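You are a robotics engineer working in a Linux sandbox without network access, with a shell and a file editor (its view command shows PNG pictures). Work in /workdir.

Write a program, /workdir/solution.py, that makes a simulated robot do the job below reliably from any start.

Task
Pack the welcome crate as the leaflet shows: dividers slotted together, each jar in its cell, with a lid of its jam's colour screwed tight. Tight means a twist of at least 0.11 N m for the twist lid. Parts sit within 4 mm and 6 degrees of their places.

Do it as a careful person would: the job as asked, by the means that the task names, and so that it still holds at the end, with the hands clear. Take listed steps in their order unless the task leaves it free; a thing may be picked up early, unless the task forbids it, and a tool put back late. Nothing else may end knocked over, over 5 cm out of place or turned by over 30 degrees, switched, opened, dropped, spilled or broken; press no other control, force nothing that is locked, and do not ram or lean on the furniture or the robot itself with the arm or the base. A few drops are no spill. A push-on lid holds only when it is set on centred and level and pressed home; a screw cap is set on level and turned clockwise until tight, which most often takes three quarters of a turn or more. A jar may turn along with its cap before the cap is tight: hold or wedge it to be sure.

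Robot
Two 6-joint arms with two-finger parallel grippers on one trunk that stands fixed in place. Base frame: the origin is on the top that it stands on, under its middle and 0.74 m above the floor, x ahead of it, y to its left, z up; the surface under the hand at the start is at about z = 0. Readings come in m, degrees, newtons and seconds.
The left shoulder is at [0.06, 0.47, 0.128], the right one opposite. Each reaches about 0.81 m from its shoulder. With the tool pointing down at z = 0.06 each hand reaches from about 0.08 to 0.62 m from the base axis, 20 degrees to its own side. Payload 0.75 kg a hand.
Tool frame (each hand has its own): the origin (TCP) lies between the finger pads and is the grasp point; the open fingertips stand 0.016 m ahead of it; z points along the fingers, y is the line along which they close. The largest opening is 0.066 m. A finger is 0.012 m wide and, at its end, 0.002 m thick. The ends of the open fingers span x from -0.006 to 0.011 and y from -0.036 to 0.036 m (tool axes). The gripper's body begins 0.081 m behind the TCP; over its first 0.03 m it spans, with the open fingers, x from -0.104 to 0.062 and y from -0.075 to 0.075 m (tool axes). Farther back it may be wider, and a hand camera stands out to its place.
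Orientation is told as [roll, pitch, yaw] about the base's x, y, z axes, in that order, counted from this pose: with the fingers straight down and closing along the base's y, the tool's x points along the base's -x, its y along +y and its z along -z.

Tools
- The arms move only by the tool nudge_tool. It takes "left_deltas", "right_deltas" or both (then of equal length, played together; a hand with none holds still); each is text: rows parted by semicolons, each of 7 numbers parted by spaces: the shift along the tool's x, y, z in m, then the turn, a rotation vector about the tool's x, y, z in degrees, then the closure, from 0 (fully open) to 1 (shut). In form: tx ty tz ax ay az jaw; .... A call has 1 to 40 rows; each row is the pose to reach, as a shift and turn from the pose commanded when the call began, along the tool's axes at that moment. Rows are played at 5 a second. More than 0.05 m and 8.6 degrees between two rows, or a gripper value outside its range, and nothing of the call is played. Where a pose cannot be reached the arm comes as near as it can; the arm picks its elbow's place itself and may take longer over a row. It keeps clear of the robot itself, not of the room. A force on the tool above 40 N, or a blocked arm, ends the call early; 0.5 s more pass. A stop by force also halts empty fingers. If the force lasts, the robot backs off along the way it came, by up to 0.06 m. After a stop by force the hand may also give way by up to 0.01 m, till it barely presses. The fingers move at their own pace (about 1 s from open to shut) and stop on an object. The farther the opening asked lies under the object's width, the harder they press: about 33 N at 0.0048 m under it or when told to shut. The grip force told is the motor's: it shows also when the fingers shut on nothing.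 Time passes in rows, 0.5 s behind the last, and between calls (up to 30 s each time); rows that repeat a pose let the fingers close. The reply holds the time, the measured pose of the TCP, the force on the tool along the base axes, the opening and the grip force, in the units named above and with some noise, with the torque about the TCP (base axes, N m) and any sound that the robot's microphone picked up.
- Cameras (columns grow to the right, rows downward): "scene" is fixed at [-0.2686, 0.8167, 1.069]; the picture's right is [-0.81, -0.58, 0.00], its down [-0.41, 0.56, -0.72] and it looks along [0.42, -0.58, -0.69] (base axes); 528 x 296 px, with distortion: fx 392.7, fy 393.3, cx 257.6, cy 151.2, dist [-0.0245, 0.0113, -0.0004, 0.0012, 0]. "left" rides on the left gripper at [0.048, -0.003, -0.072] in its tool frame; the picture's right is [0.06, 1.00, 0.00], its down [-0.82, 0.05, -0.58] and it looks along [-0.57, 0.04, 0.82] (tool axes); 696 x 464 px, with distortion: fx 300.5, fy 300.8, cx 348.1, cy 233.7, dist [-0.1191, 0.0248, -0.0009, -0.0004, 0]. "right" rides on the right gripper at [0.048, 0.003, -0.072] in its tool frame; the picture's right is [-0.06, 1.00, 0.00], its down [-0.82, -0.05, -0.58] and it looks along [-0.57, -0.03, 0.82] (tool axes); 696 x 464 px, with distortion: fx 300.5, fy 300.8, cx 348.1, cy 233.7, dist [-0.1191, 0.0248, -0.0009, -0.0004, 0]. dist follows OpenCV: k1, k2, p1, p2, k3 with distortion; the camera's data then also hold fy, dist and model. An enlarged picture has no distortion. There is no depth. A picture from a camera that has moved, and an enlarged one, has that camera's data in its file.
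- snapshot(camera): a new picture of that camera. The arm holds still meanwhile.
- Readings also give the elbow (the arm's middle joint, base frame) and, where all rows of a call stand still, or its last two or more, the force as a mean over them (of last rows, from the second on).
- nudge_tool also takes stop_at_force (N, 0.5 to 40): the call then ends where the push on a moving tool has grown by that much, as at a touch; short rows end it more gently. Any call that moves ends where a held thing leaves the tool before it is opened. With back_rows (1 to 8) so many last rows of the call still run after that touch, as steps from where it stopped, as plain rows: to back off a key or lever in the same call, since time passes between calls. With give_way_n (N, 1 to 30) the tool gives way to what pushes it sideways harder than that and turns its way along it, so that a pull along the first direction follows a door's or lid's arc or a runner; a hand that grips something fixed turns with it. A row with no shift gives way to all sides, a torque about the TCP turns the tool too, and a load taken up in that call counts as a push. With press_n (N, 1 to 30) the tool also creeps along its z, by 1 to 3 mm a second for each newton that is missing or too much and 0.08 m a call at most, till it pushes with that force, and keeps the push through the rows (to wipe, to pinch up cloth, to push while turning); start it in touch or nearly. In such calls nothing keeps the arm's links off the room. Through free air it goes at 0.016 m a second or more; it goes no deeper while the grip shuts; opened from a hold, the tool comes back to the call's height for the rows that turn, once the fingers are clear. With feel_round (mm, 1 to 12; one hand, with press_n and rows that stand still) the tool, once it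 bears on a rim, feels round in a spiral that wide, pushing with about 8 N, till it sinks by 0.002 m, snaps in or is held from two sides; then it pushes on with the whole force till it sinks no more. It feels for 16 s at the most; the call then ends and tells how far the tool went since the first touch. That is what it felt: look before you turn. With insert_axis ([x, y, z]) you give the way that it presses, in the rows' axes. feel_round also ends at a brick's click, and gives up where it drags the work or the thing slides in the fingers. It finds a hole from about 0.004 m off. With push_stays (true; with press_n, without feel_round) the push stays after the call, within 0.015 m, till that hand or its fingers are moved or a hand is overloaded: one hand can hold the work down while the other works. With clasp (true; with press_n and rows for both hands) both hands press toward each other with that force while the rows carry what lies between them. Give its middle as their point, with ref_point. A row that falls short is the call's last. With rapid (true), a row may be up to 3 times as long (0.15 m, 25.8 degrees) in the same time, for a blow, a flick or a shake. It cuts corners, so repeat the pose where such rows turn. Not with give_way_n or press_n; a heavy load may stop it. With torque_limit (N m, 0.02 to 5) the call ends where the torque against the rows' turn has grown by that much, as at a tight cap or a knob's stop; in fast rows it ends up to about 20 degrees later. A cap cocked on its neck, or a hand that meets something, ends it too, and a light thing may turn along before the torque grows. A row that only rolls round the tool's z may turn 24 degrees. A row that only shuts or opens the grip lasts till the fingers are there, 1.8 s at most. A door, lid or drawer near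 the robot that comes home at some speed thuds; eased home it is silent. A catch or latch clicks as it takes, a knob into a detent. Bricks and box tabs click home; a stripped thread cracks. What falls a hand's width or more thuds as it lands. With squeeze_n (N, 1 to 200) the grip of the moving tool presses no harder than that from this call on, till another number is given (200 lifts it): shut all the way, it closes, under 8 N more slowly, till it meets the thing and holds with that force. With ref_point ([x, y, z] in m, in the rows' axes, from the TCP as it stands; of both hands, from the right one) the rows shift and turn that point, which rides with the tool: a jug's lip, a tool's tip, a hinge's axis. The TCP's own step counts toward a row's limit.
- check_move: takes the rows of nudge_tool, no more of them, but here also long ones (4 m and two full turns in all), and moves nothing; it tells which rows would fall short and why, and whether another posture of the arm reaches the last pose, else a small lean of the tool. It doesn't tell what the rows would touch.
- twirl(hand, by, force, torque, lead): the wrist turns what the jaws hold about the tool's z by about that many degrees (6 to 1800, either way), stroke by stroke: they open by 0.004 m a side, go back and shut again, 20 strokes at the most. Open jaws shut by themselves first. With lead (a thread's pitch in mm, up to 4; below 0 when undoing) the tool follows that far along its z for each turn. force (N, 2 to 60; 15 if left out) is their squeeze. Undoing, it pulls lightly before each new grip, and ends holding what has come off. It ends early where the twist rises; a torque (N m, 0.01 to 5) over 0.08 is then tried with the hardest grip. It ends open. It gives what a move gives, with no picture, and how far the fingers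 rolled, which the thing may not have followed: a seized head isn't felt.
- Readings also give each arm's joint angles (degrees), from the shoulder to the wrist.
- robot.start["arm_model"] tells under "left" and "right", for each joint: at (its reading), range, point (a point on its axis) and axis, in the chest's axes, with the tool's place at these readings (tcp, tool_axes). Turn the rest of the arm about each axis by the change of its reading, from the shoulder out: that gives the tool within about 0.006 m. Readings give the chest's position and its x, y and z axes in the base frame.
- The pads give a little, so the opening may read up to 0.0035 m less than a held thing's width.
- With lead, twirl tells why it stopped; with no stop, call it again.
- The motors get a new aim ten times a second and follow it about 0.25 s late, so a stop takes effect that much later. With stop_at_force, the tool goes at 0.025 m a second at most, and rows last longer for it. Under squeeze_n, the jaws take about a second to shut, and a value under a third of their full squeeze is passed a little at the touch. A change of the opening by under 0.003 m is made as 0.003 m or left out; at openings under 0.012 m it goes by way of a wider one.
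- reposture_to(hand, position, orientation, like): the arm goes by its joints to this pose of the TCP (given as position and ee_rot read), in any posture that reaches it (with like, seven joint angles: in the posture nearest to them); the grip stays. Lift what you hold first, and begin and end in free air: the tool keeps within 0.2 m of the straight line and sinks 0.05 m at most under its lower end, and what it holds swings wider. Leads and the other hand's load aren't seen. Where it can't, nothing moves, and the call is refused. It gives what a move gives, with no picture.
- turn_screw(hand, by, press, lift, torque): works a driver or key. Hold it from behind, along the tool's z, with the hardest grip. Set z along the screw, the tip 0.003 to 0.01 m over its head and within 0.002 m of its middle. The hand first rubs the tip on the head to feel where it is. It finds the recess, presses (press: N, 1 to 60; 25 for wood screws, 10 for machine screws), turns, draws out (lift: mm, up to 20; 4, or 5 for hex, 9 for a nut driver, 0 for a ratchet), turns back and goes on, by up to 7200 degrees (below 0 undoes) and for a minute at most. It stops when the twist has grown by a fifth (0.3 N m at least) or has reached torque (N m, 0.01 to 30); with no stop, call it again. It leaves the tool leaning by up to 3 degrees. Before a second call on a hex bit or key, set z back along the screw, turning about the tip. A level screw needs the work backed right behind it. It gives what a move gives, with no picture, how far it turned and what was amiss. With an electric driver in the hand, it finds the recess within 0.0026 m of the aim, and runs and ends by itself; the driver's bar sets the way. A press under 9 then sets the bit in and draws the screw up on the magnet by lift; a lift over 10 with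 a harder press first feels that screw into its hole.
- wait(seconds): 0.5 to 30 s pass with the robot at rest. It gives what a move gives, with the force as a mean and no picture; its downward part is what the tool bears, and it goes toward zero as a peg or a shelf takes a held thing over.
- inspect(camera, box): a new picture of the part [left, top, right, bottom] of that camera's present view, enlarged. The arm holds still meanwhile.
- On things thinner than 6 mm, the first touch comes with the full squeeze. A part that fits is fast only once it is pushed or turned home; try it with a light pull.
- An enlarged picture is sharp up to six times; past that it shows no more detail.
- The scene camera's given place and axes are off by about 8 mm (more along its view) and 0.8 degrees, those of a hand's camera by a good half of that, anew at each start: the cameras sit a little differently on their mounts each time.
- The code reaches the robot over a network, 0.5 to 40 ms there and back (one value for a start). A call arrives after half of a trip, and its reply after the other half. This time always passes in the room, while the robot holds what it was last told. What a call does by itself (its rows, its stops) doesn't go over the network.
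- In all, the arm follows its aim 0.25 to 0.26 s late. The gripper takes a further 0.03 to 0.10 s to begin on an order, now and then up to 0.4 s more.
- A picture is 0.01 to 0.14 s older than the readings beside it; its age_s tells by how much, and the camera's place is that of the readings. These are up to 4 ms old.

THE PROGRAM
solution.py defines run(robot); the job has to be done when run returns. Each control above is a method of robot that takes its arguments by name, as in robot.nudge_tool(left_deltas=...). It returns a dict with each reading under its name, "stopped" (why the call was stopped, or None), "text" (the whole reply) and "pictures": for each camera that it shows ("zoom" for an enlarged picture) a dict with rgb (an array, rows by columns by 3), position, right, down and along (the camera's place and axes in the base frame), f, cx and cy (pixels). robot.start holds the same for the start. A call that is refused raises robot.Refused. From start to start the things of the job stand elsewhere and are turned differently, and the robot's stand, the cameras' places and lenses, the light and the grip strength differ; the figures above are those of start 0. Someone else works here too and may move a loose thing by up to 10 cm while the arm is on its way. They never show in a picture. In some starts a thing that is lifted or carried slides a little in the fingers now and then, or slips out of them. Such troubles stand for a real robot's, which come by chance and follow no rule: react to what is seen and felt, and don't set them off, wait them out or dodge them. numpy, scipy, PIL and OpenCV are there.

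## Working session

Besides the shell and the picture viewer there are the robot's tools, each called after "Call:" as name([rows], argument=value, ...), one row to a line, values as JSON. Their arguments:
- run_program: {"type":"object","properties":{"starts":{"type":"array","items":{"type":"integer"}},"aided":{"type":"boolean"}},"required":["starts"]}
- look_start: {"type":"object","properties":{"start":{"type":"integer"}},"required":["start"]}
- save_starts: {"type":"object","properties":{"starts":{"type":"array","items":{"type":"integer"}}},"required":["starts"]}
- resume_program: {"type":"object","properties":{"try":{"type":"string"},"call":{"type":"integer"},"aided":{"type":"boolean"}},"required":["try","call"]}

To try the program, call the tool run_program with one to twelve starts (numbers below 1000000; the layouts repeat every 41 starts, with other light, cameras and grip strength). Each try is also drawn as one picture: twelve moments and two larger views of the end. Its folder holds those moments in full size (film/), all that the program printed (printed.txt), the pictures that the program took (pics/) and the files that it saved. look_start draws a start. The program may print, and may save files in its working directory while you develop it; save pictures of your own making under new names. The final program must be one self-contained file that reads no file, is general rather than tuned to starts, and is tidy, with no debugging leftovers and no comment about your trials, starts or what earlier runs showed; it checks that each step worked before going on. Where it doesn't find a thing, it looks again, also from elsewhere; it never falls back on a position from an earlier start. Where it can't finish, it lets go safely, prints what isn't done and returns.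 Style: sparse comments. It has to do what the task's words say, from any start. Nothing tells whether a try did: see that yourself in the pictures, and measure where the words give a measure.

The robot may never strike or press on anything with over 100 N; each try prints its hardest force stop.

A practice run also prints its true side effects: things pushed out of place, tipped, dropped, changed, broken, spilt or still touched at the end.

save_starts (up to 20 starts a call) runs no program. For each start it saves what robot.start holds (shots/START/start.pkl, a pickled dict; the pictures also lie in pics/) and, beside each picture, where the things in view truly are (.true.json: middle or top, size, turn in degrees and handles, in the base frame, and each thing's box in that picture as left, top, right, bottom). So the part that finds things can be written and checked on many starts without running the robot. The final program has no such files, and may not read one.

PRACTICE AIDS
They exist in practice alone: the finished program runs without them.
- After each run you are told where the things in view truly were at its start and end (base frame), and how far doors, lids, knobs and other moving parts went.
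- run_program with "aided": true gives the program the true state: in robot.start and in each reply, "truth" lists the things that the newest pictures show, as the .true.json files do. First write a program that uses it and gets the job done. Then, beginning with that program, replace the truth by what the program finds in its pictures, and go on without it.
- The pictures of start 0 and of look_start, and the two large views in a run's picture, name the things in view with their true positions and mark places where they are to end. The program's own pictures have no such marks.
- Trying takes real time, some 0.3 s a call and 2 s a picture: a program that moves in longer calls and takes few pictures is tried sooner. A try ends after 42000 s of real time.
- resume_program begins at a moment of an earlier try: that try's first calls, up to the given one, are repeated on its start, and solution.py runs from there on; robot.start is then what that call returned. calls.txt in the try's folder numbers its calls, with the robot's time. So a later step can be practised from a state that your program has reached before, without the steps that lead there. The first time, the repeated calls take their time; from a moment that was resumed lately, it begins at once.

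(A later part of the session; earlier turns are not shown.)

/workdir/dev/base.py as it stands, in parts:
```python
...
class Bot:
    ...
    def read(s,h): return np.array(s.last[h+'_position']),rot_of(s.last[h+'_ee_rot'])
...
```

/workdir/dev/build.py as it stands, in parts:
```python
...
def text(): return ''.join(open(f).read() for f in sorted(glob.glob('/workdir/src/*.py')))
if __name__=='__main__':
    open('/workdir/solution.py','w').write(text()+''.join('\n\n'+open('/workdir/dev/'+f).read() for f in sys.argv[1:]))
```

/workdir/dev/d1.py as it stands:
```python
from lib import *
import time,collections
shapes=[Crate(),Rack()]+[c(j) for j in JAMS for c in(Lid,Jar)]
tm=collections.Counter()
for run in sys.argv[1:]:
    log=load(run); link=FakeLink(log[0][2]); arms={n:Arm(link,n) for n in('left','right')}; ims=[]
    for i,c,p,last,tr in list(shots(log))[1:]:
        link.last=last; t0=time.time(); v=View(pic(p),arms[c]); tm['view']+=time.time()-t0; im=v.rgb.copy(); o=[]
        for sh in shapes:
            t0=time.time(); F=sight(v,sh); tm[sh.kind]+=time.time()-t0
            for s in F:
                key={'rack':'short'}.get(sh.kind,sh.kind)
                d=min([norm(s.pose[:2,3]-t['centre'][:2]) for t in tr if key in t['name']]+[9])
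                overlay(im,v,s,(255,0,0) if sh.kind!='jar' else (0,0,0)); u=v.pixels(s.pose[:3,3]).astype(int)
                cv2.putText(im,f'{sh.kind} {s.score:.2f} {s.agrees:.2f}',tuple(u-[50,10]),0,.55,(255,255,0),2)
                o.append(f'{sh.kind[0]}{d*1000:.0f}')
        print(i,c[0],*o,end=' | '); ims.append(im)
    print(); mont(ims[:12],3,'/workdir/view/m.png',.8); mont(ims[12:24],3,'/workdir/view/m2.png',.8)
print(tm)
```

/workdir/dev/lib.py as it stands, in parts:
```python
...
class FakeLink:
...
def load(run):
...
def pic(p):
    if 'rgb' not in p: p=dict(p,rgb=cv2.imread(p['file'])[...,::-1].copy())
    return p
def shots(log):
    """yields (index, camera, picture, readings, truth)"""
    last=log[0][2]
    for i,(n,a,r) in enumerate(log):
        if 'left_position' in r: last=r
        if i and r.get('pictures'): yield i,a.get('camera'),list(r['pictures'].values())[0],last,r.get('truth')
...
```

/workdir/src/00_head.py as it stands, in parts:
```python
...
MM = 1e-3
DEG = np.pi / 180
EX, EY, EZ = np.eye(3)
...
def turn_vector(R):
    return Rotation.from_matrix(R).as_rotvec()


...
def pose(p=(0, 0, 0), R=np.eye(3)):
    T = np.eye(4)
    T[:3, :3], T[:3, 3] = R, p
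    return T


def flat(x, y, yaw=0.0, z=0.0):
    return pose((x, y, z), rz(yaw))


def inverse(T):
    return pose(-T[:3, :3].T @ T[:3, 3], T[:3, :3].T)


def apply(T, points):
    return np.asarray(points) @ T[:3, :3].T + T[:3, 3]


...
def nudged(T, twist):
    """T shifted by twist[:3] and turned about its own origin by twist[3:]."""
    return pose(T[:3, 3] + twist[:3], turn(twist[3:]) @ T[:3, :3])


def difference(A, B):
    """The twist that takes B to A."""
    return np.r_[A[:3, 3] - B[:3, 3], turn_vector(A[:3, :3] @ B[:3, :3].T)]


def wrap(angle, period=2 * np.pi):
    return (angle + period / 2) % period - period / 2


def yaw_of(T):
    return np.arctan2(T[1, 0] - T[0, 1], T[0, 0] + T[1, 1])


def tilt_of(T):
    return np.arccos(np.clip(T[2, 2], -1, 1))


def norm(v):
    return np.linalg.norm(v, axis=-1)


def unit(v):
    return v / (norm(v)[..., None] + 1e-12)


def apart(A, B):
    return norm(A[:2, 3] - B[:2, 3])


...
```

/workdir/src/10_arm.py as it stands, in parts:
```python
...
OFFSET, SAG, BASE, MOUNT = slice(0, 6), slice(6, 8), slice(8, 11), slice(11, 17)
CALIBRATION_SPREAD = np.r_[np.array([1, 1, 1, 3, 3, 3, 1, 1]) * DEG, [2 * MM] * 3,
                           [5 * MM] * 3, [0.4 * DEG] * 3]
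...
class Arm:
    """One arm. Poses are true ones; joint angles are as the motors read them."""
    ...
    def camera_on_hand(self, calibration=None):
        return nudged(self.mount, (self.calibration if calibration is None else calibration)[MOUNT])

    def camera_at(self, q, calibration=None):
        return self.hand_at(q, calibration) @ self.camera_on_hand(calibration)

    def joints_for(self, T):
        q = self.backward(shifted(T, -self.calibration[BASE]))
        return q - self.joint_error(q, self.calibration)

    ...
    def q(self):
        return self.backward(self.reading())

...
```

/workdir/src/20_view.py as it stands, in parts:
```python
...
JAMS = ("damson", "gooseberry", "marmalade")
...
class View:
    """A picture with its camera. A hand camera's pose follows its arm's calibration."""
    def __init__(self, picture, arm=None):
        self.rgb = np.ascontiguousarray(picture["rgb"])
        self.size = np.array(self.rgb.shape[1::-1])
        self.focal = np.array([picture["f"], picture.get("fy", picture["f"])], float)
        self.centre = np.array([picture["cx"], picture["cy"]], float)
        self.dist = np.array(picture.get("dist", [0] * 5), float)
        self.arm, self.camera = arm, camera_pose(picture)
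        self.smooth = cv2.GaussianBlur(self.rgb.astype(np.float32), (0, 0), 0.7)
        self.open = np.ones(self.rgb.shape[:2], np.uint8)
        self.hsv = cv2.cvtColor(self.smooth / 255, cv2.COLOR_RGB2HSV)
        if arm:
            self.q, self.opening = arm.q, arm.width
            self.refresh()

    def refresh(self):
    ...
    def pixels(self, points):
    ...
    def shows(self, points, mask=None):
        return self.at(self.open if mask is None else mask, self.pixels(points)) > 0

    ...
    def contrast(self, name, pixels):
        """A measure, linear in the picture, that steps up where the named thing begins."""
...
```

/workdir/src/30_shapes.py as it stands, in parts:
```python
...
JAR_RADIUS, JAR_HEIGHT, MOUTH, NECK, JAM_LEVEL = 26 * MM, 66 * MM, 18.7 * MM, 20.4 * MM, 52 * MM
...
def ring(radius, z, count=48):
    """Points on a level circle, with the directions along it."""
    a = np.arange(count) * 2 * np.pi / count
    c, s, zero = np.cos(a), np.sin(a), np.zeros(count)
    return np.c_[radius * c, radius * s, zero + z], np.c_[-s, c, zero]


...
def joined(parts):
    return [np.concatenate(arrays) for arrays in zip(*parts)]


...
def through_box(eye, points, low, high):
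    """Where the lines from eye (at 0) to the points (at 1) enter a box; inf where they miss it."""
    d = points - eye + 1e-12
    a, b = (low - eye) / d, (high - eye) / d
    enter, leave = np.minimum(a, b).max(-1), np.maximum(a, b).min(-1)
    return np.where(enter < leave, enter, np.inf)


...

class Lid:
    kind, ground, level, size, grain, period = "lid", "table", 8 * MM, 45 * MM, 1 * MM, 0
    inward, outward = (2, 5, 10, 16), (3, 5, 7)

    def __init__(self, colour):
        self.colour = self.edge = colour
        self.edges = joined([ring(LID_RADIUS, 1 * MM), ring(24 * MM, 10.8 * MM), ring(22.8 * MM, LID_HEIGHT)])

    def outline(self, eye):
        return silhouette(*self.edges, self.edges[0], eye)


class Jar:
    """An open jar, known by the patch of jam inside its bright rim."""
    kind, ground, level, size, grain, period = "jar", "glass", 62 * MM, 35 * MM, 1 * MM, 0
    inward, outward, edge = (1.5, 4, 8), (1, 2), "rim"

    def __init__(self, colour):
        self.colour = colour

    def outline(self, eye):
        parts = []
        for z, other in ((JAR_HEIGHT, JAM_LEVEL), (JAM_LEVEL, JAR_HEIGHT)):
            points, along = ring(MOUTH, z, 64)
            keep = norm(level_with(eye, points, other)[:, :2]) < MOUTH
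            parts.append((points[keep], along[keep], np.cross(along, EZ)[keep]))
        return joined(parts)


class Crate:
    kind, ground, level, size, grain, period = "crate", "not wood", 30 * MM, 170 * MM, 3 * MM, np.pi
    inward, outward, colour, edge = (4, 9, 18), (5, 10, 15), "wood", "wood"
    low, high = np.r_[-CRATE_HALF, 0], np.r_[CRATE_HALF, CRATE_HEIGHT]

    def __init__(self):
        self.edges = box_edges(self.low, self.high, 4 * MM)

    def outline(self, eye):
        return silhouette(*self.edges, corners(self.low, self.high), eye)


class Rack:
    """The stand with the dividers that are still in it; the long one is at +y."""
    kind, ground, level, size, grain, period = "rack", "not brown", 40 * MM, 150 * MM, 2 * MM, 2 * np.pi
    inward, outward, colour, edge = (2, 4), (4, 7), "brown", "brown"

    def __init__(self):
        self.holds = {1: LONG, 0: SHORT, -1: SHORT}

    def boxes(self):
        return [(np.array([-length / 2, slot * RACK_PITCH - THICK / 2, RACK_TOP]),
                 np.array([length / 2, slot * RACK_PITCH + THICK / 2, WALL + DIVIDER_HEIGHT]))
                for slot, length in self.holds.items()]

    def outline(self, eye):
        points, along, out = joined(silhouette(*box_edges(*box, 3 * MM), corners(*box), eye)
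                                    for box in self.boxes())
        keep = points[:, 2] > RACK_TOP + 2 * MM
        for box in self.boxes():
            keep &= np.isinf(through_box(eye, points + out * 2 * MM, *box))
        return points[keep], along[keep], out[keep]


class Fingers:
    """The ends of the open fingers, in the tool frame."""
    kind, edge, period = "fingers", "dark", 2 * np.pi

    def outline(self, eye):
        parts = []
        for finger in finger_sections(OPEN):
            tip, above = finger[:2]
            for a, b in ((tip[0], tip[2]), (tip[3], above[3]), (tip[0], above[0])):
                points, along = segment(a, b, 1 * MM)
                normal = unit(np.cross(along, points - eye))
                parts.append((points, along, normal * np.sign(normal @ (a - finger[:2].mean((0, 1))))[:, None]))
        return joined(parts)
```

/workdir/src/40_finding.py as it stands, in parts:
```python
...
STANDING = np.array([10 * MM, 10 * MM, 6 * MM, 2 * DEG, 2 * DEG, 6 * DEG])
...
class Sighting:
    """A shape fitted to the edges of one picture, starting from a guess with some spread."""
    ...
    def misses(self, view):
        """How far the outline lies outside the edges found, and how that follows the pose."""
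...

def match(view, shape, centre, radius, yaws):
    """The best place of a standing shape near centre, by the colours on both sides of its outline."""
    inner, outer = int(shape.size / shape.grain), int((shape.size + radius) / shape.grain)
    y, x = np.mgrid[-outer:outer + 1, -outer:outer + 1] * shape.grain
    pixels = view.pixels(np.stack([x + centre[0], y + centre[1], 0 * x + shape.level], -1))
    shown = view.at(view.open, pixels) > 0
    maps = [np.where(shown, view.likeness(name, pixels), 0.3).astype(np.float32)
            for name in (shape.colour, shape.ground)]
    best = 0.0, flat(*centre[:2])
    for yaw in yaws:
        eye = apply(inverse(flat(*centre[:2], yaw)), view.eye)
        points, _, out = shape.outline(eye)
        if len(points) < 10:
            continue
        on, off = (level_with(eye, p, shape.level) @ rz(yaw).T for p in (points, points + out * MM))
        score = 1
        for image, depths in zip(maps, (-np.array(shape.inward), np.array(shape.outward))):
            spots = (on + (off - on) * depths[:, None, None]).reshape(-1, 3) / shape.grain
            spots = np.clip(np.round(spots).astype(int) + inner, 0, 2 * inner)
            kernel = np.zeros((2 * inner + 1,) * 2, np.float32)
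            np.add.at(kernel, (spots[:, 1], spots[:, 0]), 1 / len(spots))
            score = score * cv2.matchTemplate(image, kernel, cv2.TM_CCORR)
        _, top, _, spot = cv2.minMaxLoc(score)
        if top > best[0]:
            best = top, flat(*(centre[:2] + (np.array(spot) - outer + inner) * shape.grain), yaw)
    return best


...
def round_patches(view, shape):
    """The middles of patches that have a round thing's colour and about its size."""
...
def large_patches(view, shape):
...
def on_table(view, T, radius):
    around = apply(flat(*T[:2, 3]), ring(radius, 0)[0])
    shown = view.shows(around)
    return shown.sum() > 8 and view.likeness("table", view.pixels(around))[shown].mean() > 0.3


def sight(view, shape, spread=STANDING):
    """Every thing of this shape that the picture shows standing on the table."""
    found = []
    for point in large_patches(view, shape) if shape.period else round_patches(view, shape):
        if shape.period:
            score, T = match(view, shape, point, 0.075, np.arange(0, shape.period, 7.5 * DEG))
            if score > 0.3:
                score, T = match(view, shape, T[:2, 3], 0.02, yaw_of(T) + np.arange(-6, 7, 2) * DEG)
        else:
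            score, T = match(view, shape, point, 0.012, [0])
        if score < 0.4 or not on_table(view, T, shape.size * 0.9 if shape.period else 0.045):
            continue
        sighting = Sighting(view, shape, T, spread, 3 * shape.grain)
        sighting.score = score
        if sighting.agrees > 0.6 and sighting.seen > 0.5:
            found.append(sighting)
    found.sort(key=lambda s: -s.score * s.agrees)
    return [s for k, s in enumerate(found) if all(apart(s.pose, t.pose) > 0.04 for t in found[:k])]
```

View /workdir/view/m2.png

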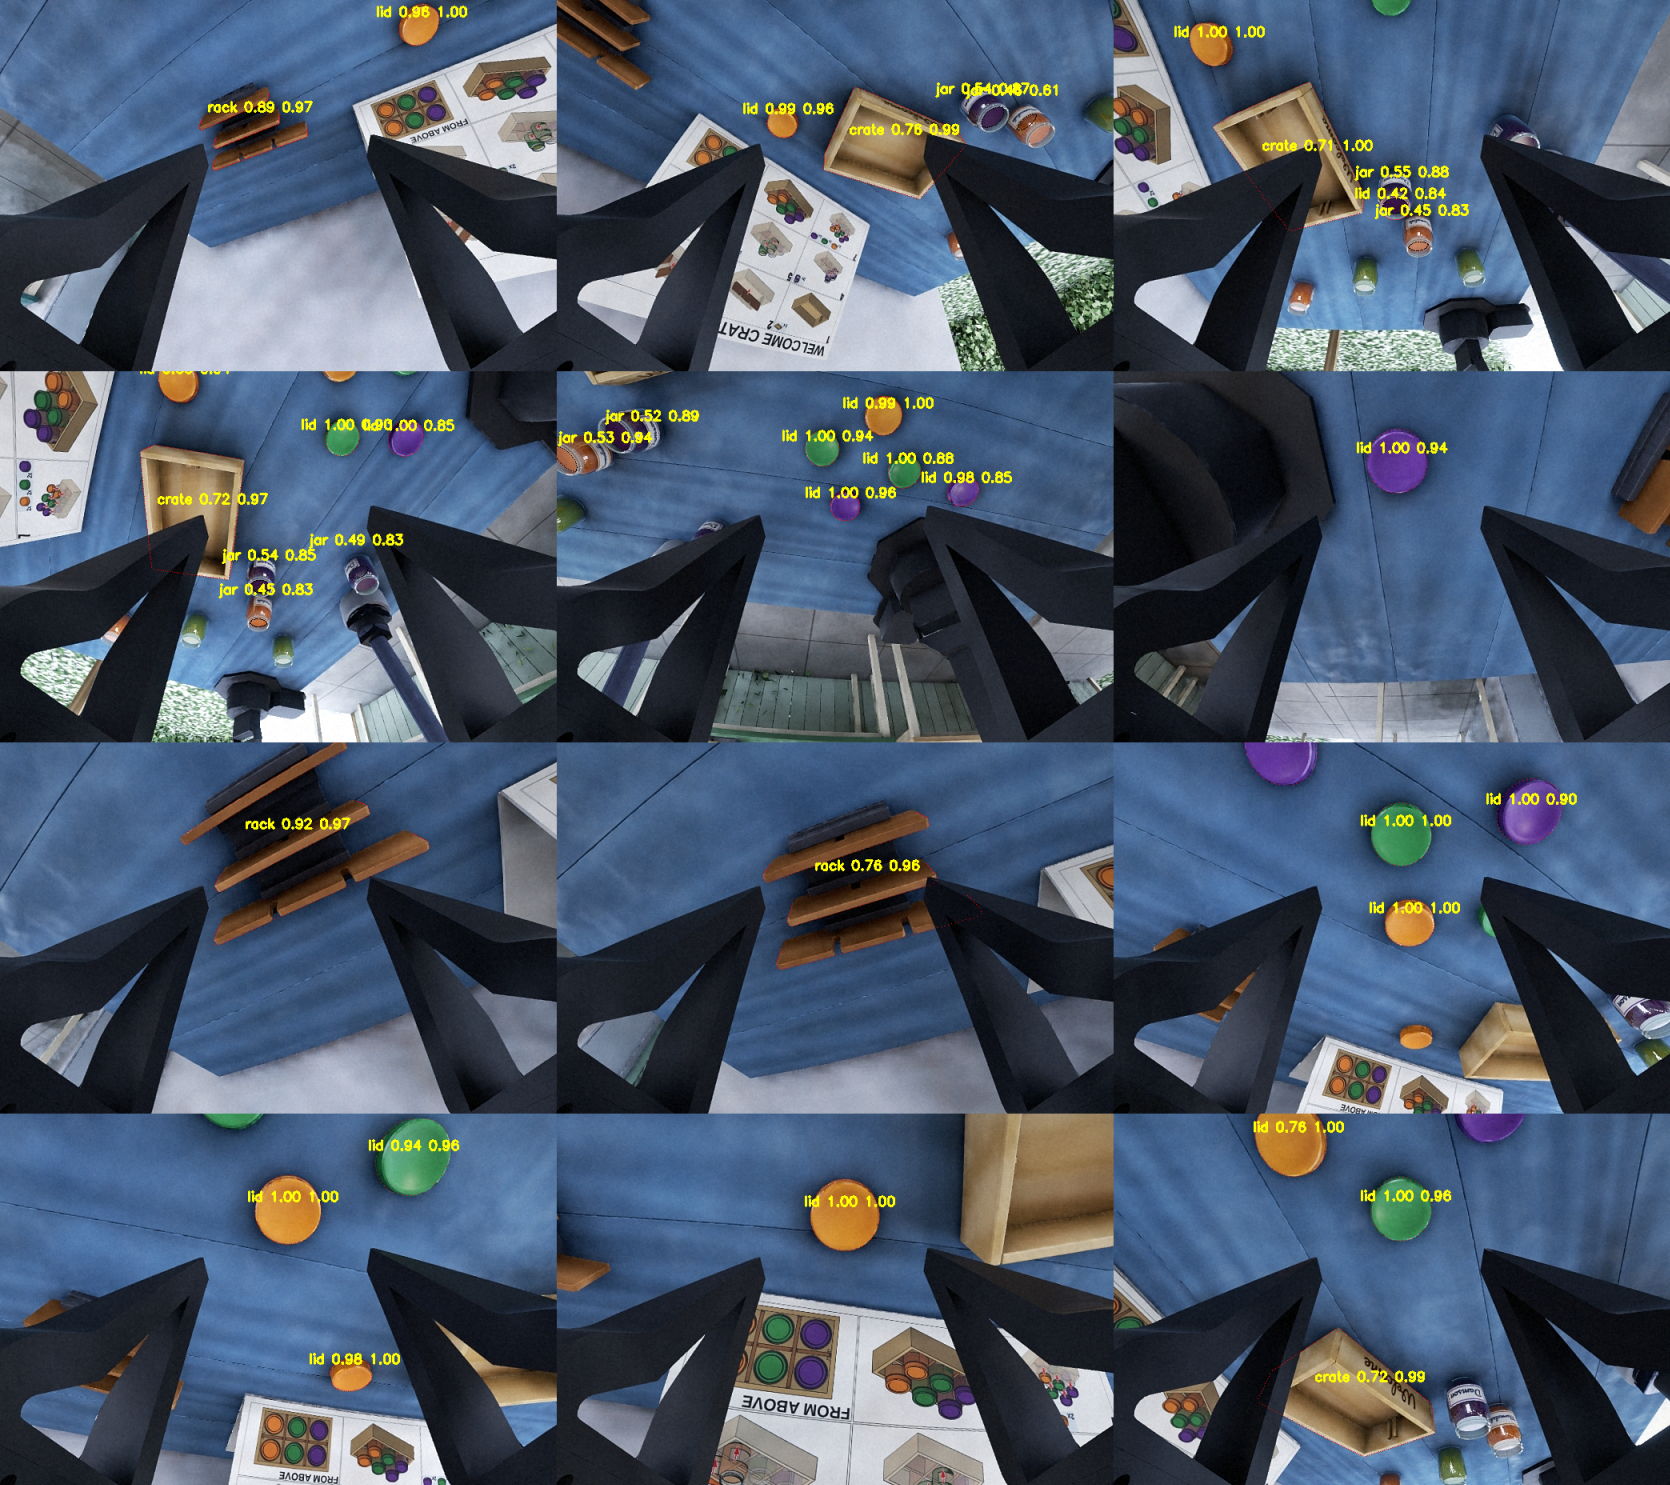

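```bash
cd /workdir
cat > src/50_world.py <<'E'


# ---------------------------------------------------------------- the table's things

class Thing:
    """Something that stands on the table, with the sightings of it at this place."""

    def __init__(self, shape, T):
        self.shape, self.pose, self.sightings = shape, flat(*T[:2, 3], yaw_of(T)), []
        self.kind, self.colour = shape.kind, shape.colour

    @property
    def place(self):
        return self.pose[:3, 3]

    def miss(self, T):
        """The twist from a sighted pose to this thing's, as far as its symmetry lets one tell."""
        extra = yaw_of(T) - yaw_of(self.pose)
        extra -= wrap(extra, self.shape.period) if self.shape.period else 0
        return difference(self.pose @ flat(0, 0, extra), T)


class World:
    """Keeps the things' places and the arms' calibrations in agreement with all sightings."""

    def __init__(self, arms):
        self.arms, self.things, self.former, self.fingers = arms, [], [], []

    def of(self, kind, colour=None):
        return [t for t in self.things if t.kind == kind and colour in (None, t.colour)]

    def add(self, sighting, gate):
        near = [t for t in self.of(sighting.shape.kind, sighting.shape.colour)
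                if norm(t.miss(sighting.pose) * [1, 1, 0, 0, 0, 0.1]) < gate]
        if not near:
            near = [Thing(sighting.shape, sighting.pose)]
            self.things += near
        thing = min(near, key=lambda t: apart(t.pose, sighting.pose))
        thing.sightings.append(sighting)
        return thing

    def retire(self, thing):
        """The thing has left its place; what was seen of it still calibrates the arms."""
        self.things.remove(thing)
        self.former.append(thing)

    def adjust(self, rounds=2):
        things = [t for t in self.things + self.former if t.sightings]
        size = len(CALIBRATION_SPREAD)
        block = {arm: np.arange(size) + k * size for k, arm in enumerate(self.arms)}
        slopes = {}
        for number in range(rounds):
            prior = np.r_[np.tile(CALIBRATION_SPREAD, len(self.arms)), np.ones(3 * len(things))] ** -2.0
            normal = np.diag(prior)
            pull = prior * np.r_[np.concatenate([a.calibration for a in self.arms]), np.zeros(3 * len(things))]
            softness = 4.0 * 3 ** (rounds - 1 - number)

            def include(sighting, miss, J, columns):
                rest = sighting.gain @ miss + sighting.rest
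                sighting.error = norm(rest)
                weight = 1 / (1 + rest @ rest / softness ** 2)
                J = sighting.gain @ J
                normal[np.ix_(columns, columns)] += weight * J.T @ J
                pull[columns] += weight * J.T @ rest

            def carried(slope, lever):
                return -np.r_[slope[:3] + np.cross(slope[3:].T, lever).T, slope[3:]]

            cameras = {}
            for k, thing in enumerate(things):
                own = len(self.arms) * size + 3 * k + np.arange(3)
                for s in thing.sightings:
                    key = s.arm, s.q.tobytes()
                    if key not in cameras:
                        cameras[key] = s.arm.camera_at(s.q)
                    if key not in slopes:
                        slopes[key] = s.arm.camera_slope(s.q)
                    T = cameras[key] @ s.relative
                    J = np.c_[carried(slopes[key], T[:3, 3] - cameras[key][:3, 3]),
                              np.eye(6)[:, [0, 1, 5]] * [1, 1, thing.shape.period > 0]]
                    include(s, thing.miss(T), J, np.r_[block[s.arm], own])
            for s in self.fingers:
                camera = s.arm.camera_on_hand()
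                T = camera @ s.relative
                include(s, difference(np.eye(4), T), carried(np.eye(6), T[:3, 3] - camera[:3, 3]),
                        block[s.arm][MOUNT])
            step = -np.linalg.solve(normal, pull)
            for arm in self.arms:
                arm.calibration = arm.calibration + step[block[arm]]
            for thing, (x, y, yaw) in zip(things, step[len(self.arms) * size:].reshape(-1, 3)):
                thing.pose = nudged(thing.pose, np.array([x, y, 0, 0, 0, yaw]))
        self.covariance = np.linalg.inv(normal)

    def see_fingers(self, arm, views):
        """Place the camera on the hand by the fingers, which stay dark in all pictures."""
        view = View(dict(views[0].picture, rgb=np.max([v.rgb for v in views], 0)))
        view.arm, view.q, view.camera = arm, None, arm.camera_on_hand()
        spread = np.array([5 * MM] * 3 + [0.5 * DEG] * 3)
        tries = [Sighting(view, Fingers(), np.eye(4), spread, 5 * MM, start=pose(np.array([x, y, 0]) * MM))
                 for x, y in product((-6, 0, 6), repeat=2)]
        best = max(tries, key=lambda s: s.agrees)
        if best.agrees > 0.7:
            self.fingers.append(best)
        return best.agrees > 0.7
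E
python - <<'E'
s=open('/workdir/src/10_arm.py').read()
s=s.replace('''    def joints_for(self, T):''','''    def camera_slope(self, q):
        """How the camera's pose at q follows each entry of the calibration."""
        camera = self.camera_at(q)
        return np.array([difference(self.camera_at(q, self.calibration + d), camera) / 1e-6
                         for d in np.eye(len(self.calibration)) * 1e-6]).T

    def joints_for(self, T):''')
open('/workdir/src/10_arm.py','w').write(s)
s=open('/workdir/src/20_view.py').read()
s=s.replace('''        self.rgb = np.ascontiguousarray(picture["rgb"])
''','''        self.picture, self.rgb = picture, np.ascontiguousarray(picture["rgb"])
''')
open('/workdir/src/20_view.py','w').write(s)
s=open('/workdir/src/00_head.py').read()
s=s.replace('''    return Rotation.from_matrix(R).as_rotvec()
''','''    axis = np.array([R[2, 1] - R[1, 2], R[0, 2] - R[2, 0], R[1, 0] - R[0, 1]]) / 2
    sine, cosine = norm(axis), (np.trace(R) - 1) / 2
    if cosine < -0.9:
        return Rotation.from_matrix(R).as_rotvec()
    return axis * (np.arctan2(sine, cosine) / sine if sine > 1e-12 else 1)
''')
open('/workdir/src/00_head.py','w').write(s)
s=open('/workdir/src/40_finding.py').read()
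i=s.index('def sight(')
s=s[:i]+'''def sight(view, shape, known=()):
    """Every thing of this shape that the picture shows on the table, besides the known sightings."""
    found = []
    for point in large_patches(view, shape) if shape.period else round_patches(view, shape):
        if any(s.covers(view, point) for s in known):
            continue
        if shape.period:
            score, T = match(view, shape, point, 0.075, np.arange(0, shape.period, 7.5 * DEG))
            if score > 0.3:
                score, T = match(view, shape, T[:2, 3], 0.02, yaw_of(T) + np.arange(-6, 7, 2) * DEG)
        else:
            score, T = match(view, shape, point, 0.012, [0])
        if score < shape.least or not on_table(view, T, shape.size * 0.9 if shape.period else 0.045):
            continue
        sighting = Sighting(view, shape, T, STANDING, 3 * shape.grain)
        sighting.score = score
        if sighting.agrees > 0.65 and sighting.seen > 0.5:
            found.append(sighting)
    found.sort(key=lambda s: -s.score * s.agrees)
    return [s for k, s in enumerate(found) if all(apart(s.pose, t.pose) > 0.04 for t in found[:k])]


def sight_all(view, shapes):
    found = []
    for shape in shapes:
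        found += sight(view, shape, found)
    return found
'''
s=s.replace('''def match(view''','''    def covers(self, view, point):
        eye, point = apply(inverse(self.pose), [view.eye, point])
        return np.isfinite(through_box(eye, point, self.shape.low, self.shape.high))


def match(view''').replace("miss[0]\n\n\n    def covers","miss[0]\n\n    def covers")
open('/workdir/src/40_finding.py','w').write(s)
s=open('/workdir/src/30_shapes.py').read()
s=s.replace('''    inward, outward = (2, 5, 10, 16), (3, 5, 7)
''','''    inward, outward, least = (2, 5, 10, 16), (3, 5, 7), 0.6
    low, high = np.array([[-20, -20, 0], [20, 20, 12]]) * MM
''').replace('''    inward, outward, edge = (1.5, 4, 8), (1, 2), "rim"
''','''    inward, outward, least, edge = (1.5, 4, 8), (1, 2), 0.4, "rim"
    low, high = np.array([[-22, -22, 0], [22, 22, 66]]) * MM
''').replace('''    inward, outward, colour, edge = (4, 9, 18), (5, 10, 15), "wood", "wood"
''','''    inward, outward, least, colour, edge = (4, 9, 18), (5, 10, 15), 0.45, "wood", "wood"
''').replace('''    inward, outward, colour, edge = (2, 4), (4, 7), "brown", "brown"
''','''    inward, outward, least, colour, edge = (2, 4), (4, 7), 0.5, "brown", "brown"
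    low, high = np.array([[-60, -45, 0], [60, 45, 46]]) * MM
''')
open('/workdir/src/30_shapes.py','w').write(s)
E
cd dev && cat > d2.py <<'E'
from lib import *
import time,collections
def alltruth(log):
    T=[]
    for n,a,r in log:
        for t in r.get('truth') or []:
            if not any(u['name']==t['name'] and norm(np.subtract(u['centre'],t['centre']))<.003 for u in T): T.append(t)
    return T
def calibrate(run,nsurvey=99,verbose=True):
    log=load(run); link=FakeLink(log[0][2]); arms={n:Arm(link,n) for n in('left','right')}; W=World(list(arms.values()))
    shapes=[Crate()]+[Jar(j) for j in JAMS]+[Lid(j) for j in JAMS]+[Rack()]
    V={n:[] for n in arms}
    for i,c,p,last,tr in list(shots(log))[1:]:
        if c in arms: link.last=last; v=View(pic(p),arms[c]); v.i=i; V[c].append(v)
    for n in arms: ok=W.see_fingers(arms[n],V[n][:6]); 
    W.adjust(2)
    for gate in(.06,.02):
        W.things=[]
        for n in arms:
            for v in V[n][:nsurvey]:
                v.refresh()
                for s in sight_all(v,shapes): s.i=v.i; W.add(s,gate)
        W.adjust(5)
    return log,arms,W,V
if __name__=='__main__':
  for run in sys.argv[2:]:
    t0=time.time(); log,arms,W,V=calibrate(run,int(sys.argv[1])); T=alltruth(log)
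    print(run,'%.0fs'%(time.time()-t0),'fingers',[(round(s.agrees,2),round(s.error,1)) for s in W.fingers])
    for a in arms.values(): c=a.calibration; print('  ',a.name,c[OFFSET]/DEG,c[SAG]/DEG,c[BASE]*1e3,c[MOUNT][:3]*1e3,c[MOUNT][3:]/DEG)
    o=[]
    for t in W.things:
        key={'rack':'short'}.get(t.kind,t.kind); u=min([u for u in T if key in u['name']],key=lambda u:norm(t.place[:2]-u['centre'][:2])); d=(t.place[:2]-u['centre'][:2])*1e3
        o.append(f"{t.kind[0]}{len(t.sightings)}({d[0]:.1f},{d[1]:.1f})e{np.median([s.error for s in t.sightings]):.1f}")
    print('  ',*o)
E
python d2.py 99 010_start2 010_start8 010_start10 010_start12
```

```text
010_start2 20s fingers [(np.float64(0.78), np.float64(4.3)), (np.float64(0.77), np.float64(4.2))]
   left [-0.73 -0.32  0.33  1.44 -0.16  1.78] [ 0.11 -0.23] [-0.48 -0.33 -3.32] [ 0.73 -1.73  1.9 ] [-0.16 -0.2   0.15]
   right [ 0.01  0.1   0.14 -0.2   0.99  2.56] [-0.13  0.13] [0.48 0.33 1.26] [-0.69 -2.79  1.08] [ 0.12 -0.53  0.02]
   j3(-1.7,-0.5)e2.8 c9(-3.0,-0.0)e2.1 j10(-3.0,0.5)e3.8 j5(-2.2,-0.0)e5.6 j9(-2.6,1.1)e3.4 j3(-3.4,0.7)e3.2 j1(16.7,34.5)e3.1 j3(-0.8,1.4)e3.5 j1(157.6,-105.0)e4.9 l3(-4.4,-1.1)e2.9 l3(-3.8,0.2)e1.4 r4(-3.4,-0.6)e2.0 l7(-2.9,-0.9)e1.7 l4(-3.7,0.5)e3.3 l5(-4.1,0.3)e2.5 l4(-3.2,-0.3)e1.4
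010_start8 35s fingers [(np.float64(0.76), np.float64(4.9)), (np.float64(0.8), np.float64(7.3))]
   left [-0.07 -0.01 -0.09 -1.23 -1.72 -2.05] [-0.13 -0.67] [ 0.18 -0.23 -1.44] [ 1.33  3.98 -0.56] [ 0.03  0.13 -0.18]
   right [ 0.93  0.29  0.56 -3.9  -0.96 -0.58] [-0.15  0.31] [-0.18  0.23 -0.2 ] [-7.15  0.45 -1.86] [ 0.22  0.07 -0.12]
   j5(6.0,-3.5)e3.4 j4(6.0,-3.1)e4.3 j4(5.4,-1.8)e3.3 c8(2.8,-3.9)e2.7 j5(4.8,-4.8)e3.4 j3(5.6,-4.4)e4.6 j4(3.6,-4.5)e2.9 l4(2.0,-2.0)e3.4 l7(2.9,-4.2)e2.7 l4(1.0,-2.9)e4.2 l2(3.4,-2.0)e1.9 r5(0.8,-4.4)e2.9 j1(-290.0,-148.2)e7.0 l3(0.6,-4.4)e3.6
010_start10 24s fingers [(np.float64(0.78), np.float64(4.9)), (np.float64(0.79), np.float64(4.5))]
   left [ 0.07 -0.06  0.08 -2.13 -1.24  5.17] [-0.27 -0.66] [-0.31  1.21 -0.27] [ 2.13 -0.16  0.62] [-0.52  0.05 -0.07]
   right [-0.71 -0.03  0.06  0.58  1.76  0.3 ] [0.22 0.61] [ 0.31 -1.21  0.96] [ 4.63 -0.54  3.22] [-0.2  -0.05 -0.04]
   j4(3.9,-2.9)e2.6 j1(4.1,-1.2)e1.5 j3(2.8,-4.6)e2.7 j6(2.3,-4.7)e4.5 j5(1.2,-5.4)e4.5 l5(-2.1,-4.6)e2.4 j2(-41.4,-190.2)e18.7 l11(-1.6,-2.6)e2.7 l5(-2.2,-2.0)e3.8 l6(-1.3,-3.4)e1.9 l8(-2.2,-1.3)e2.4 l4(0.6,-4.4)e1.5 r7(-2.7,-3.9)e3.6 c5(0.1,-1.7)e2.2 j3(2.2,-3.6)e5.5 j1(-58.8,-207.5)e11.5 j1(-14.3,-164.7)e3.8 j1(-21.5,-61.2)e3.1 j3(-226.6,-385.3)e15.9 j2(-57.8,-272.3)e8.7 j4(-173.8,-342.2)e15.9 j1(-36.3,-249.5)e5.0
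010_start12 22s fingers [(np.float64(0.82), np.float64(4.1)), (np.float64(0.8), np.float64(3.5))]
   left [-1.36 -0.15  0.57  3.4  -0.99 -2.35] [ 0.23 -1.43] [-0.33 -1.44 -1.27] [ 6.1   3.54 -3.57] [-0.1   0.18 -0.08]
   right [-0.81  0.04 -0.06  2.    0.77  1.04] [ 0.13 -0.2 ] [ 0.33  1.44 -0.04] [ 9.18 -4.98 -1.58] [0.24 0.43 0.38]
   j4(0.5,1.5)e6.6 j10(-0.4,2.1)e3.2 j10(0.6,2.1)e4.3 j5(-0.1,2.2)e2.9 j1(-64.0,-73.0)e5.5 j5(0.8,1.7)e3.3 j8(-0.6,4.0)e7.7 j2(16.8,-48.9)e12.2 j2(-98.9,-411.0)e15.1 l5(-1.2,1.5)e2.5 l7(-1.9,2.3)e2.4 r2(-0.5,0.9)e1.9 c6(-0.9,0.9)e3.1 l6(-0.9,2.0)e2.0 l2(-2.9,2.9)e5.5 l5(-1.3,2.2)e3.6 l2(-2.2,2.6)e1.8 j1(-165.8,-151.6)e5.6 j1(-3.6,-125.8)e7.0
```

```bash
cd /workdir/dev && cat > d3.py <<'E'
from d2 import *
R=[]
for run in sys.argv[1:]:
    log,arms,W,V=calibrate(run); T=alltruth(log)
    good=[t for t in W.things if len(t.sightings)>2 and np.median([s.error for s in t.sightings])<8]
    R.append((run,{n:a.calibration for n,a in arms.items()}))
    for n in arms:
        for v in V[n]:
            v.refresh()
            for sh in [c(j) for j in JAMS for c in(Lid,Jar)]:
                sh.least=.35
                for s in sight(v,sh):
                    d=min([norm(s.pose[:2,3]-t['centre'][:2]) for t in T if sh.kind in t['name']]+[9])
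                    f=[]
                    if sh.kind=='jar':
                        w=lambda r,z: -v.contrast('rim',v.pixels(apply(s.pose,ring(r*MM,z*MM)[0])))
                        ok=v.shows(apply(s.pose,ring(.027,.066)[0]))
                        f=[np.median((w(19.7,66)-w(27,66))[ok]),np.median((w(19.7,66)-w(8,59))[ok])]
                    else: f=[0,0]
                    print('X',sh.kind,int(d<.012),s.score,s.agrees,s.pose[2,3]*1e3,tilt_of(s.pose)/DEG,*f,norm(v.eye-s.pose[:3,3]),run,v.i)
pickle.dump(R,open(f'/tmp/cal_{sys.argv[1]}.pkl','wb'))
E
export OMP_NUM_THREADS=1 OPENBLAS_NUM_THREADS=1
python d3.py 010_start2 010_start8 010_start10 010_start12 > /tmp/a.txt & python d3.py 010_start17 010_start24 010_start30 010_start36 > /tmp/b.txt; wait
python - <<'E'
import numpy as np
np.set_printoptions(precision=2,suppress=True,linewidth=170)
L=[l.split() for l in open('/tmp/a.txt').readlines()+open('/tmp/b.txt').readlines() if l[0]=='X']
for k in('lid','jar'):
  for g in '10':
    a=np.array([[float(x) for x in l[3:10]] for l in L if l[1]==k and l[2]==g]); print(k,g,len(a)); print(np.percentile(a,[0,3,20,50,80,97,100],axis=0).T)
E
```

```text
lid 1 265
[[  0.36   0.49   0.78   0.96   1.     1.     1.  ]
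 [  0.71   0.79   0.88   0.97   1.     1.     1.  ]
 [-16.88 -10.9   -4.65  -0.68   0.82   2.57   3.43]
 [  0.08   0.25   0.64   1.2    1.91   5.09   6.98]
 [  0.     0.     0.     0.     0.     0.     0.  ]
 [  0.     0.     0.     0.     0.     0.     0.  ]
 [  0.19   0.2    0.23   0.36   0.43   0.5    0.53]]
lid 0 118
[[  0.35   0.36   0.39   0.44   0.56   0.94   1.  ]
 [  0.65   0.67   0.71   0.79   0.92   1.     1.  ]
 [-19.43 -17.27  -7.65   9.52  14.84  26.74  29.44]
 [  0.2    0.26   0.54   1.41   5.74   7.59  10.35]
 [  0.     0.     0.     0.     0.     0.     0.  ]
 [  0.     0.     0.     0.     0.     0.     0.  ]
 [  0.18   0.2    0.21   0.35   0.45   0.51   0.53]]
jar 1 232
[[  0.38   0.45   0.53   0.65   0.82   0.94   0.98]
 [  0.68   0.77   0.85   0.92   1.     1.     1.  ]
 [  0.96   1.43   3.66   5.81   8.74  13.85  19.21]
 [  0.2    0.61   1.58   2.78   3.98   6.87   8.4 ]
 [ -6.01   8.05  22.67  44.19  71.05  89.38 101.89]
 [-30.54  34.21  71.66  93.31 116.98 143.83 163.3 ]
 [  0.19   0.2    0.23   0.37   0.44   0.51   0.56]]
jar 0 49
[[  0.37   0.37   0.41   0.44   0.51   0.57   0.63]
 [  0.65   0.66   0.69   0.74   0.84   0.97   1.  ]
 [-13.4   -7.38  -3.76  -0.55   4.43  11.84  14.55]
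 [  1.21   1.42   2.77   4.17   6.35   8.94   9.83]
 [-25.28 -16.28  -4.86  -0.5    7.4   19.51  52.91]
 [-18.69  -9.23   3.31  15.48  27.61  64.43 105.49]
 [  0.19   0.21   0.24   0.42   0.48   0.53   0.55]]
```

```bash
cd /workdir && python - <<'E'
s=open('src/40_finding.py').read()
s=s.replace('''        if sighting.agrees > 0.65 and sighting.seen > 0.5:''','''        if sighting.agrees > 0.65 and sighting.seen > 0.5 and shape.confirmed(view, sighting.pose):''')
open('src/40_finding.py','w').write(s)
s=open('src/30_shapes.py').read()
s=s.replace('''class Lid:''','''class Shape:
    """How a kind of thing looks.

    Its outline has `colour` inward and `ground` outward of it (mm); `edge` names the contrast
    across it. It is searched for on the plane z = `level`, in steps of `grain`, and has to
    score `least`. It looks the same again after a turn by `period`, or any turn if that is 0.
    """

    def confirmed(self, view, T):
        return True


class Lid(Shape):''').replace("class Jar:","class Jar(Shape):").replace("class Crate:","class Crate(Shape):").replace("class Rack:","class Rack(Shape):").replace("class Fingers:","class Fingers(Shape):")
s=s.replace('''        return joined(parts)


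class Crate''','''        return joined(parts)

    def confirmed(self, view, T):
        jam, rim, beyond = (apply(T, ring(r * MM, z * MM)[0]) for r, z in ((8, 59), (19.9, 66), (27, 66)))
        shown = view.shows(rim) & view.shows(beyond)
        jam, rim, beyond = (view.contrast("rim", view.pixels(p))[shown] for p in (jam, rim, beyond))
        return shown.sum() > 12 and np.median(jam - rim) > 35 and np.median(beyond - rim) > 10


class Crate''').replace("(3, 5, 7), 0.6","(3, 5, 7), 0.7")
open('src/30_shapes.py','w').write(s)
E
cd dev && cat > d4.py <<'E'
from d2 import *
def groups(s):
    """columns: per shape parameter a displacement field"""
    P=s.points; k=s.shape.kind; D={}
    if k in('lid','jar'):
        for j,z in enumerate(np.unique(s.shape.edges[0][:,2]) if k=='lid' else (JAM_LEVEL,JAR_HEIGHT)):
            m=(np.abs(P[:,2]-z)<1e-6)[:,None]; D[f'{k}{j}r']=m*unit(P*[1,1,0]); D[f'{k}{j}z']=m*EZ
    return D
names=[f'{k}{j}{a}' for k,n in(('lid',3),('jar',2)) for j in range(n) for a in 'rz']
out=[]
for run in sys.argv[2:]:
    log,arms,W,V=calibrate(run); views={v.i:v for n in V for v in V[n]}
    for v in views.values(): v.refresh()
    th=[t for t in W.things if len(t.sightings)>2]; A=list(arms.values()); ns=len(names); nb=8; N=ns+34+nb+3*len(th)
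    rows=[];res=[];meta=[]
    for k,t in enumerate(th):
        for s in t.sightings:
            if s.error>12: continue
            v=views[s.i]; T=v.camera@s.relative; s.pose=nudged(T,t.miss(T)); J,miss=s.misses(v); sl=s.arm.camera_slope(s.q); ai=A.index(s.arm)
            M=np.zeros((len(J),N)); lever=s.pose[:3,3]-v.eye
            M[:,ns+17*ai:ns+17*ai+17]=J@-np.r_[sl[:3]+np.cross(sl[3:].T,lever).T,sl[3:]]
            M[:,ns+34+4*ai+['crate','rack','lid','jar'].index(t.kind)]=1
            M[:,ns+42+3*k:ns+45+3*k]=J[:,[0,1,5]]*[1,1,t.shape.period>0]
            for n,D in groups(s).items(): M[:,names.index(n)]=(J[:,:3]*(D@s.pose[:3,:3].T)).sum(1)
            rows.append(M);res.append(miss);meta+=[t.kind]*len(miss)
    M=np.vstack(rows); r=np.concatenate(res); meta=np.array(meta)
    pr=np.r_[[2e-3]*ns,CALIBRATION_SPREAD,CALIBRATION_SPREAD,[.3]*8,[1]*3*len(th)]**-2.*9; x0=np.r_[np.zeros(ns),A[0].calibration,A[1].calibration,np.zeros(8+3*len(th))]; x=np.zeros(N)
    for it in range(8):
        e=r+M@x; w=1/(1+(e/.7)**2)/.49; x=-np.linalg.solve(M.T@(M*w[:,None])+np.diag(pr),M.T@(w*r)+pr*x0)
    e=r+M@x
    print(run,x[:ns]*1e3,'bias',x[ns+34:ns+42],'med',[round(float(np.median(np.abs(e[meta==k]))),2) for k in('crate','rack','lid','jar')])
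    for ai,a in enumerate(A): c=(x0+x)[ns+17*ai:ns+17*ai+17]; print('     ',c[OFFSET]/DEG,c[SAG]/DEG,c[BASE]*1e3,c[MOUNT][:3]*1e3,c[MOUNT][3:]/DEG,'vs fingers',(c-a.calibration)[MOUNT][:3]*1e3)
print(names)
E
export OMP_NUM_THREADS=1 OPENBLAS_NUM_THREADS=1
python d4.py 0 010_start2 010_start8 010_start10 010_start12 > /tmp/a.txt & python d4.py 0 010_start17 010_start24 010_start30 010_start36 > /tmp/b.txt; wait; cat /tmp/a.txt /tmp/b.txt
```

```text
010_start2 [-0.02 -0.97  0.01  0.67  0.48  0.34  0.93  2.38  0.14 -0.63] bias [-0.14 -0.   -0.   -0.09 -0.26 -0.2  -0.22 -0.1 ] med [0.16, 0.13, 0.25, 0.24]
      [-0.74 -0.03  0.1   1.41 -0.06  1.84] [-0.08 -0.49] [-0.22 -0.35 -0.18] [ 0.55 -1.89  2.37] [-0.17 -0.13  0.04] vs fingers [-0.15 -0.31  0.47]
      [-0.17  0.04  0.09 -0.12  1.12  2.45] [-0.06 -0.3 ] [0.22 0.35 0.94] [-0.43 -2.47  1.61] [ 0.17 -0.58  0.06] vs fingers [0.23 0.32 0.55]
010_start8 [-0.53 -0.53 -0.04  1.51  0.71  0.67  0.98  1.81 -0.08 -0.56] bias [ 0.03  0.04 -0.18 -0.2   0.2  -0.29 -0.12  0.03] med [0.17, 0.32, 0.37, 0.29]
      [-0.11  0.09 -0.07 -1.18 -1.73 -2.19] [ 0.01 -0.82] [ 0.17 -0.62 -0.59] [ 1.09  4.   -1.45] [ 0.02  0.18 -0.06] vs fingers [-0.2   0.04 -0.87]
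      [ 0.81  0.21  0.51 -3.81 -0.85 -0.81] [0.3 0.4] [-0.17  0.62 -0.08] [-7.56  0.74 -0.27] [ 0.24  0.1  -0.02] vs fingers [0.01 0.24 1.63]
010_start10 [-0.31 -1.56 -0.03  0.32  0.09  0.07  1.16  1.74  0.02 -0.65] bias [ 0.   -0.05 -0.02 -0.23 -0.18 -0.17 -0.24 -0.  ] med [0.14, 0.14, 0.23, 0.27]
      [ 0.09 -0.03  0.12 -2.03 -1.29  5.01] [-0.07 -0.11] [-0.19  0.88  0.56] [1.72 0.03 0.37] [-0.5   0.11  0.09] vs fingers [-0.31  0.24 -0.13]
      [-0.77 -0.17  0.09  0.58  1.73  0.2 ] [0.13 0.1 ] [ 0.19 -0.88  0.42] [ 4.34 -0.95  3.97] [-0.27  0.05  0.01] vs fingers [-0.08  0.04  0.61]
010_start12 [-0.15 -1.77 -0.03 -0.6  -0.24 -0.41  1.09  1.46 -0.11 -1.43] bias [-0.   -0.   -0.   -0.12 -0.37 -0.   -0.04 -0.  ] med [0.21, nan, 0.31, 0.24]
      [-1.31  0.13  0.08  3.35 -0.91 -2.33] [ 0.06 -0.41] [-0.52 -0.49 -0.01] [ 6.04  3.7  -3.83] [-0.1   0.22 -0.06] vs fingers [-0.03  0.19 -0.14]
      [-0.95 -0.08 -0.15  2.07  0.89  1.27] [-0.1  -0.84] [0.52 0.49 0.78] [ 9.25 -5.15  0.69] [0.29 0.39 0.05] vs fingers [ 0.11 -0.54  2.24]
['lid0r', 'lid0z', 'lid1r', 'lid1z', 'lid2r', 'lid2z', 'jar0r', 'jar0z', 'jar1r', 'jar1z']
010_start17 [-0.23 -0.51 -0.11  1.39  0.53  0.28  1.58  1.84  0.27  0.19] bias [-0.08 -0.   -0.07 -0.34 -0.37 -0.03 -0.11 -0.2 ] med [0.18, 0.26, 0.21, 0.27]
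      [ 0.33 -0.39  0.56 -1.71 -0.56 -2.65] [-0.06 -0.92] [-0.03  0.63  0.22] [-3.08 -0.96  1.4 ] [-0.02  0.26 -0.04] vs fingers [-0.09 -0.34 -1.78]
      [-0.43  0.19 -0.4   0.68  1.34  0.33] [-0.34 -0.11] [ 0.03 -0.63 -0.88] [ 1.09 -1.67  0.18] [-0.42 -0.17  0.02] vs fingers [-0.14 -0.13 -1.51]
010_start24 [-0.27  0.39  0.08  1.28  0.67  0.9   1.14  3.07  0.07  0.4 ] bias [ 0.05 -0.07 -0.02 -0.16  0.12 -0.06 -0.18 -0.  ] med [0.18, 0.15, 0.32, 0.26]
      [ 0.44 -0.3   0.08 -1.91  0.18 -0.75] [-0.2   0.15] [0.05 1.94 0.45] [-2.3  -2.38 -1.15] [-0.41  0.04 -0.  ] vs fingers [-0.11 -0.02  0.  ]
      [-0.04 -0.35  0.55  0.23 -0.33  0.3 ] [ 0.14 -0.31] [-0.05 -1.94  0.28] [1.9  3.77 3.23] [ 0.23  0.24 -0.01] vs fingers [-0.17  0.2   0.36]
010_start30 [-0.27 -1.29  0.09 -0.31 -0.43  0.24  0.72  3.24  0.05  0.11] bias [-0.25 -0.    0.06  0.13 -0.08 -0.   -0.19 -0.05] med [0.17, nan, 0.31, 0.27]
      [-0.79  0.19  0.94  2.42 -0.6  -2.07] [ 0.76 -0.03] [ 0.11 -1.32  0.03] [-3.19  1.44 -4.52] [ 0.35  0.36 -0.04] vs fingers [-0.5  0.3 -3.9]
      [ 1.08  0.36  0.   -2.64 -0.39 -0.52] [-0.23 -0.73] [-0.11  1.32 -0.58] [-3.94  3.34  4.38] [ 0.05  0.01 -0.03] vs fingers [ 0.43  0.08 -0.6 ]
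010_start36 [-0.3  -0.83 -0.05  0.82  0.24  0.46  0.98  1.69 -0.   -1.16] bias [-0.05 -0.   -0.01 -0.2   0.02 -0.23 -0.25  0.1 ] med [0.13, 0.14, 0.31, 0.32]
      [-2.06  0.45 -0.34  5.8   0.49  0.86] [-0.27  0.36] [-0.52 -0.9  -1.03] [-0.87 -0.77 -3.68] [-0.08  0.04  0.02] vs fingers [-0.18 -0.06 -0.4 ]
      [ 0.12  0.44 -0.53 -0.73  1.91 -2.77] [-0.28 -0.67] [ 0.52  0.9  -0.34] [ 1.    4.48 -2.25] [ 0.07  0.22 -0.07] vs fingers [ 0.38 -0.2   0.29]
['lid0r', 'lid0z', 'lid1r', 'lid1z', 'lid2r', 'lid2z', 'jar0r', 'jar0z', 'jar1r', 'jar1z']
numpy/_core/fromnumeric.py:3860: RuntimeWarning: Mean of empty slice.
  return _methods._mean(a, axis=axis, dtype=dtype,
numpy/_core/_methods.py:144: RuntimeWarning: invalid value encountered in scalar divide
  ret = ret.dtype.type(ret / rcount)
numpy/_core/fromnumeric.py:3860: RuntimeWarning: Mean of empty slice.
  return _methods._mean(a, axis=axis, dtype=dtype,
numpy/_core/_methods.py:144: RuntimeWarning: invalid value encountered in scalar divide
  ret = ret.dtype.type(ret / rcount)
```

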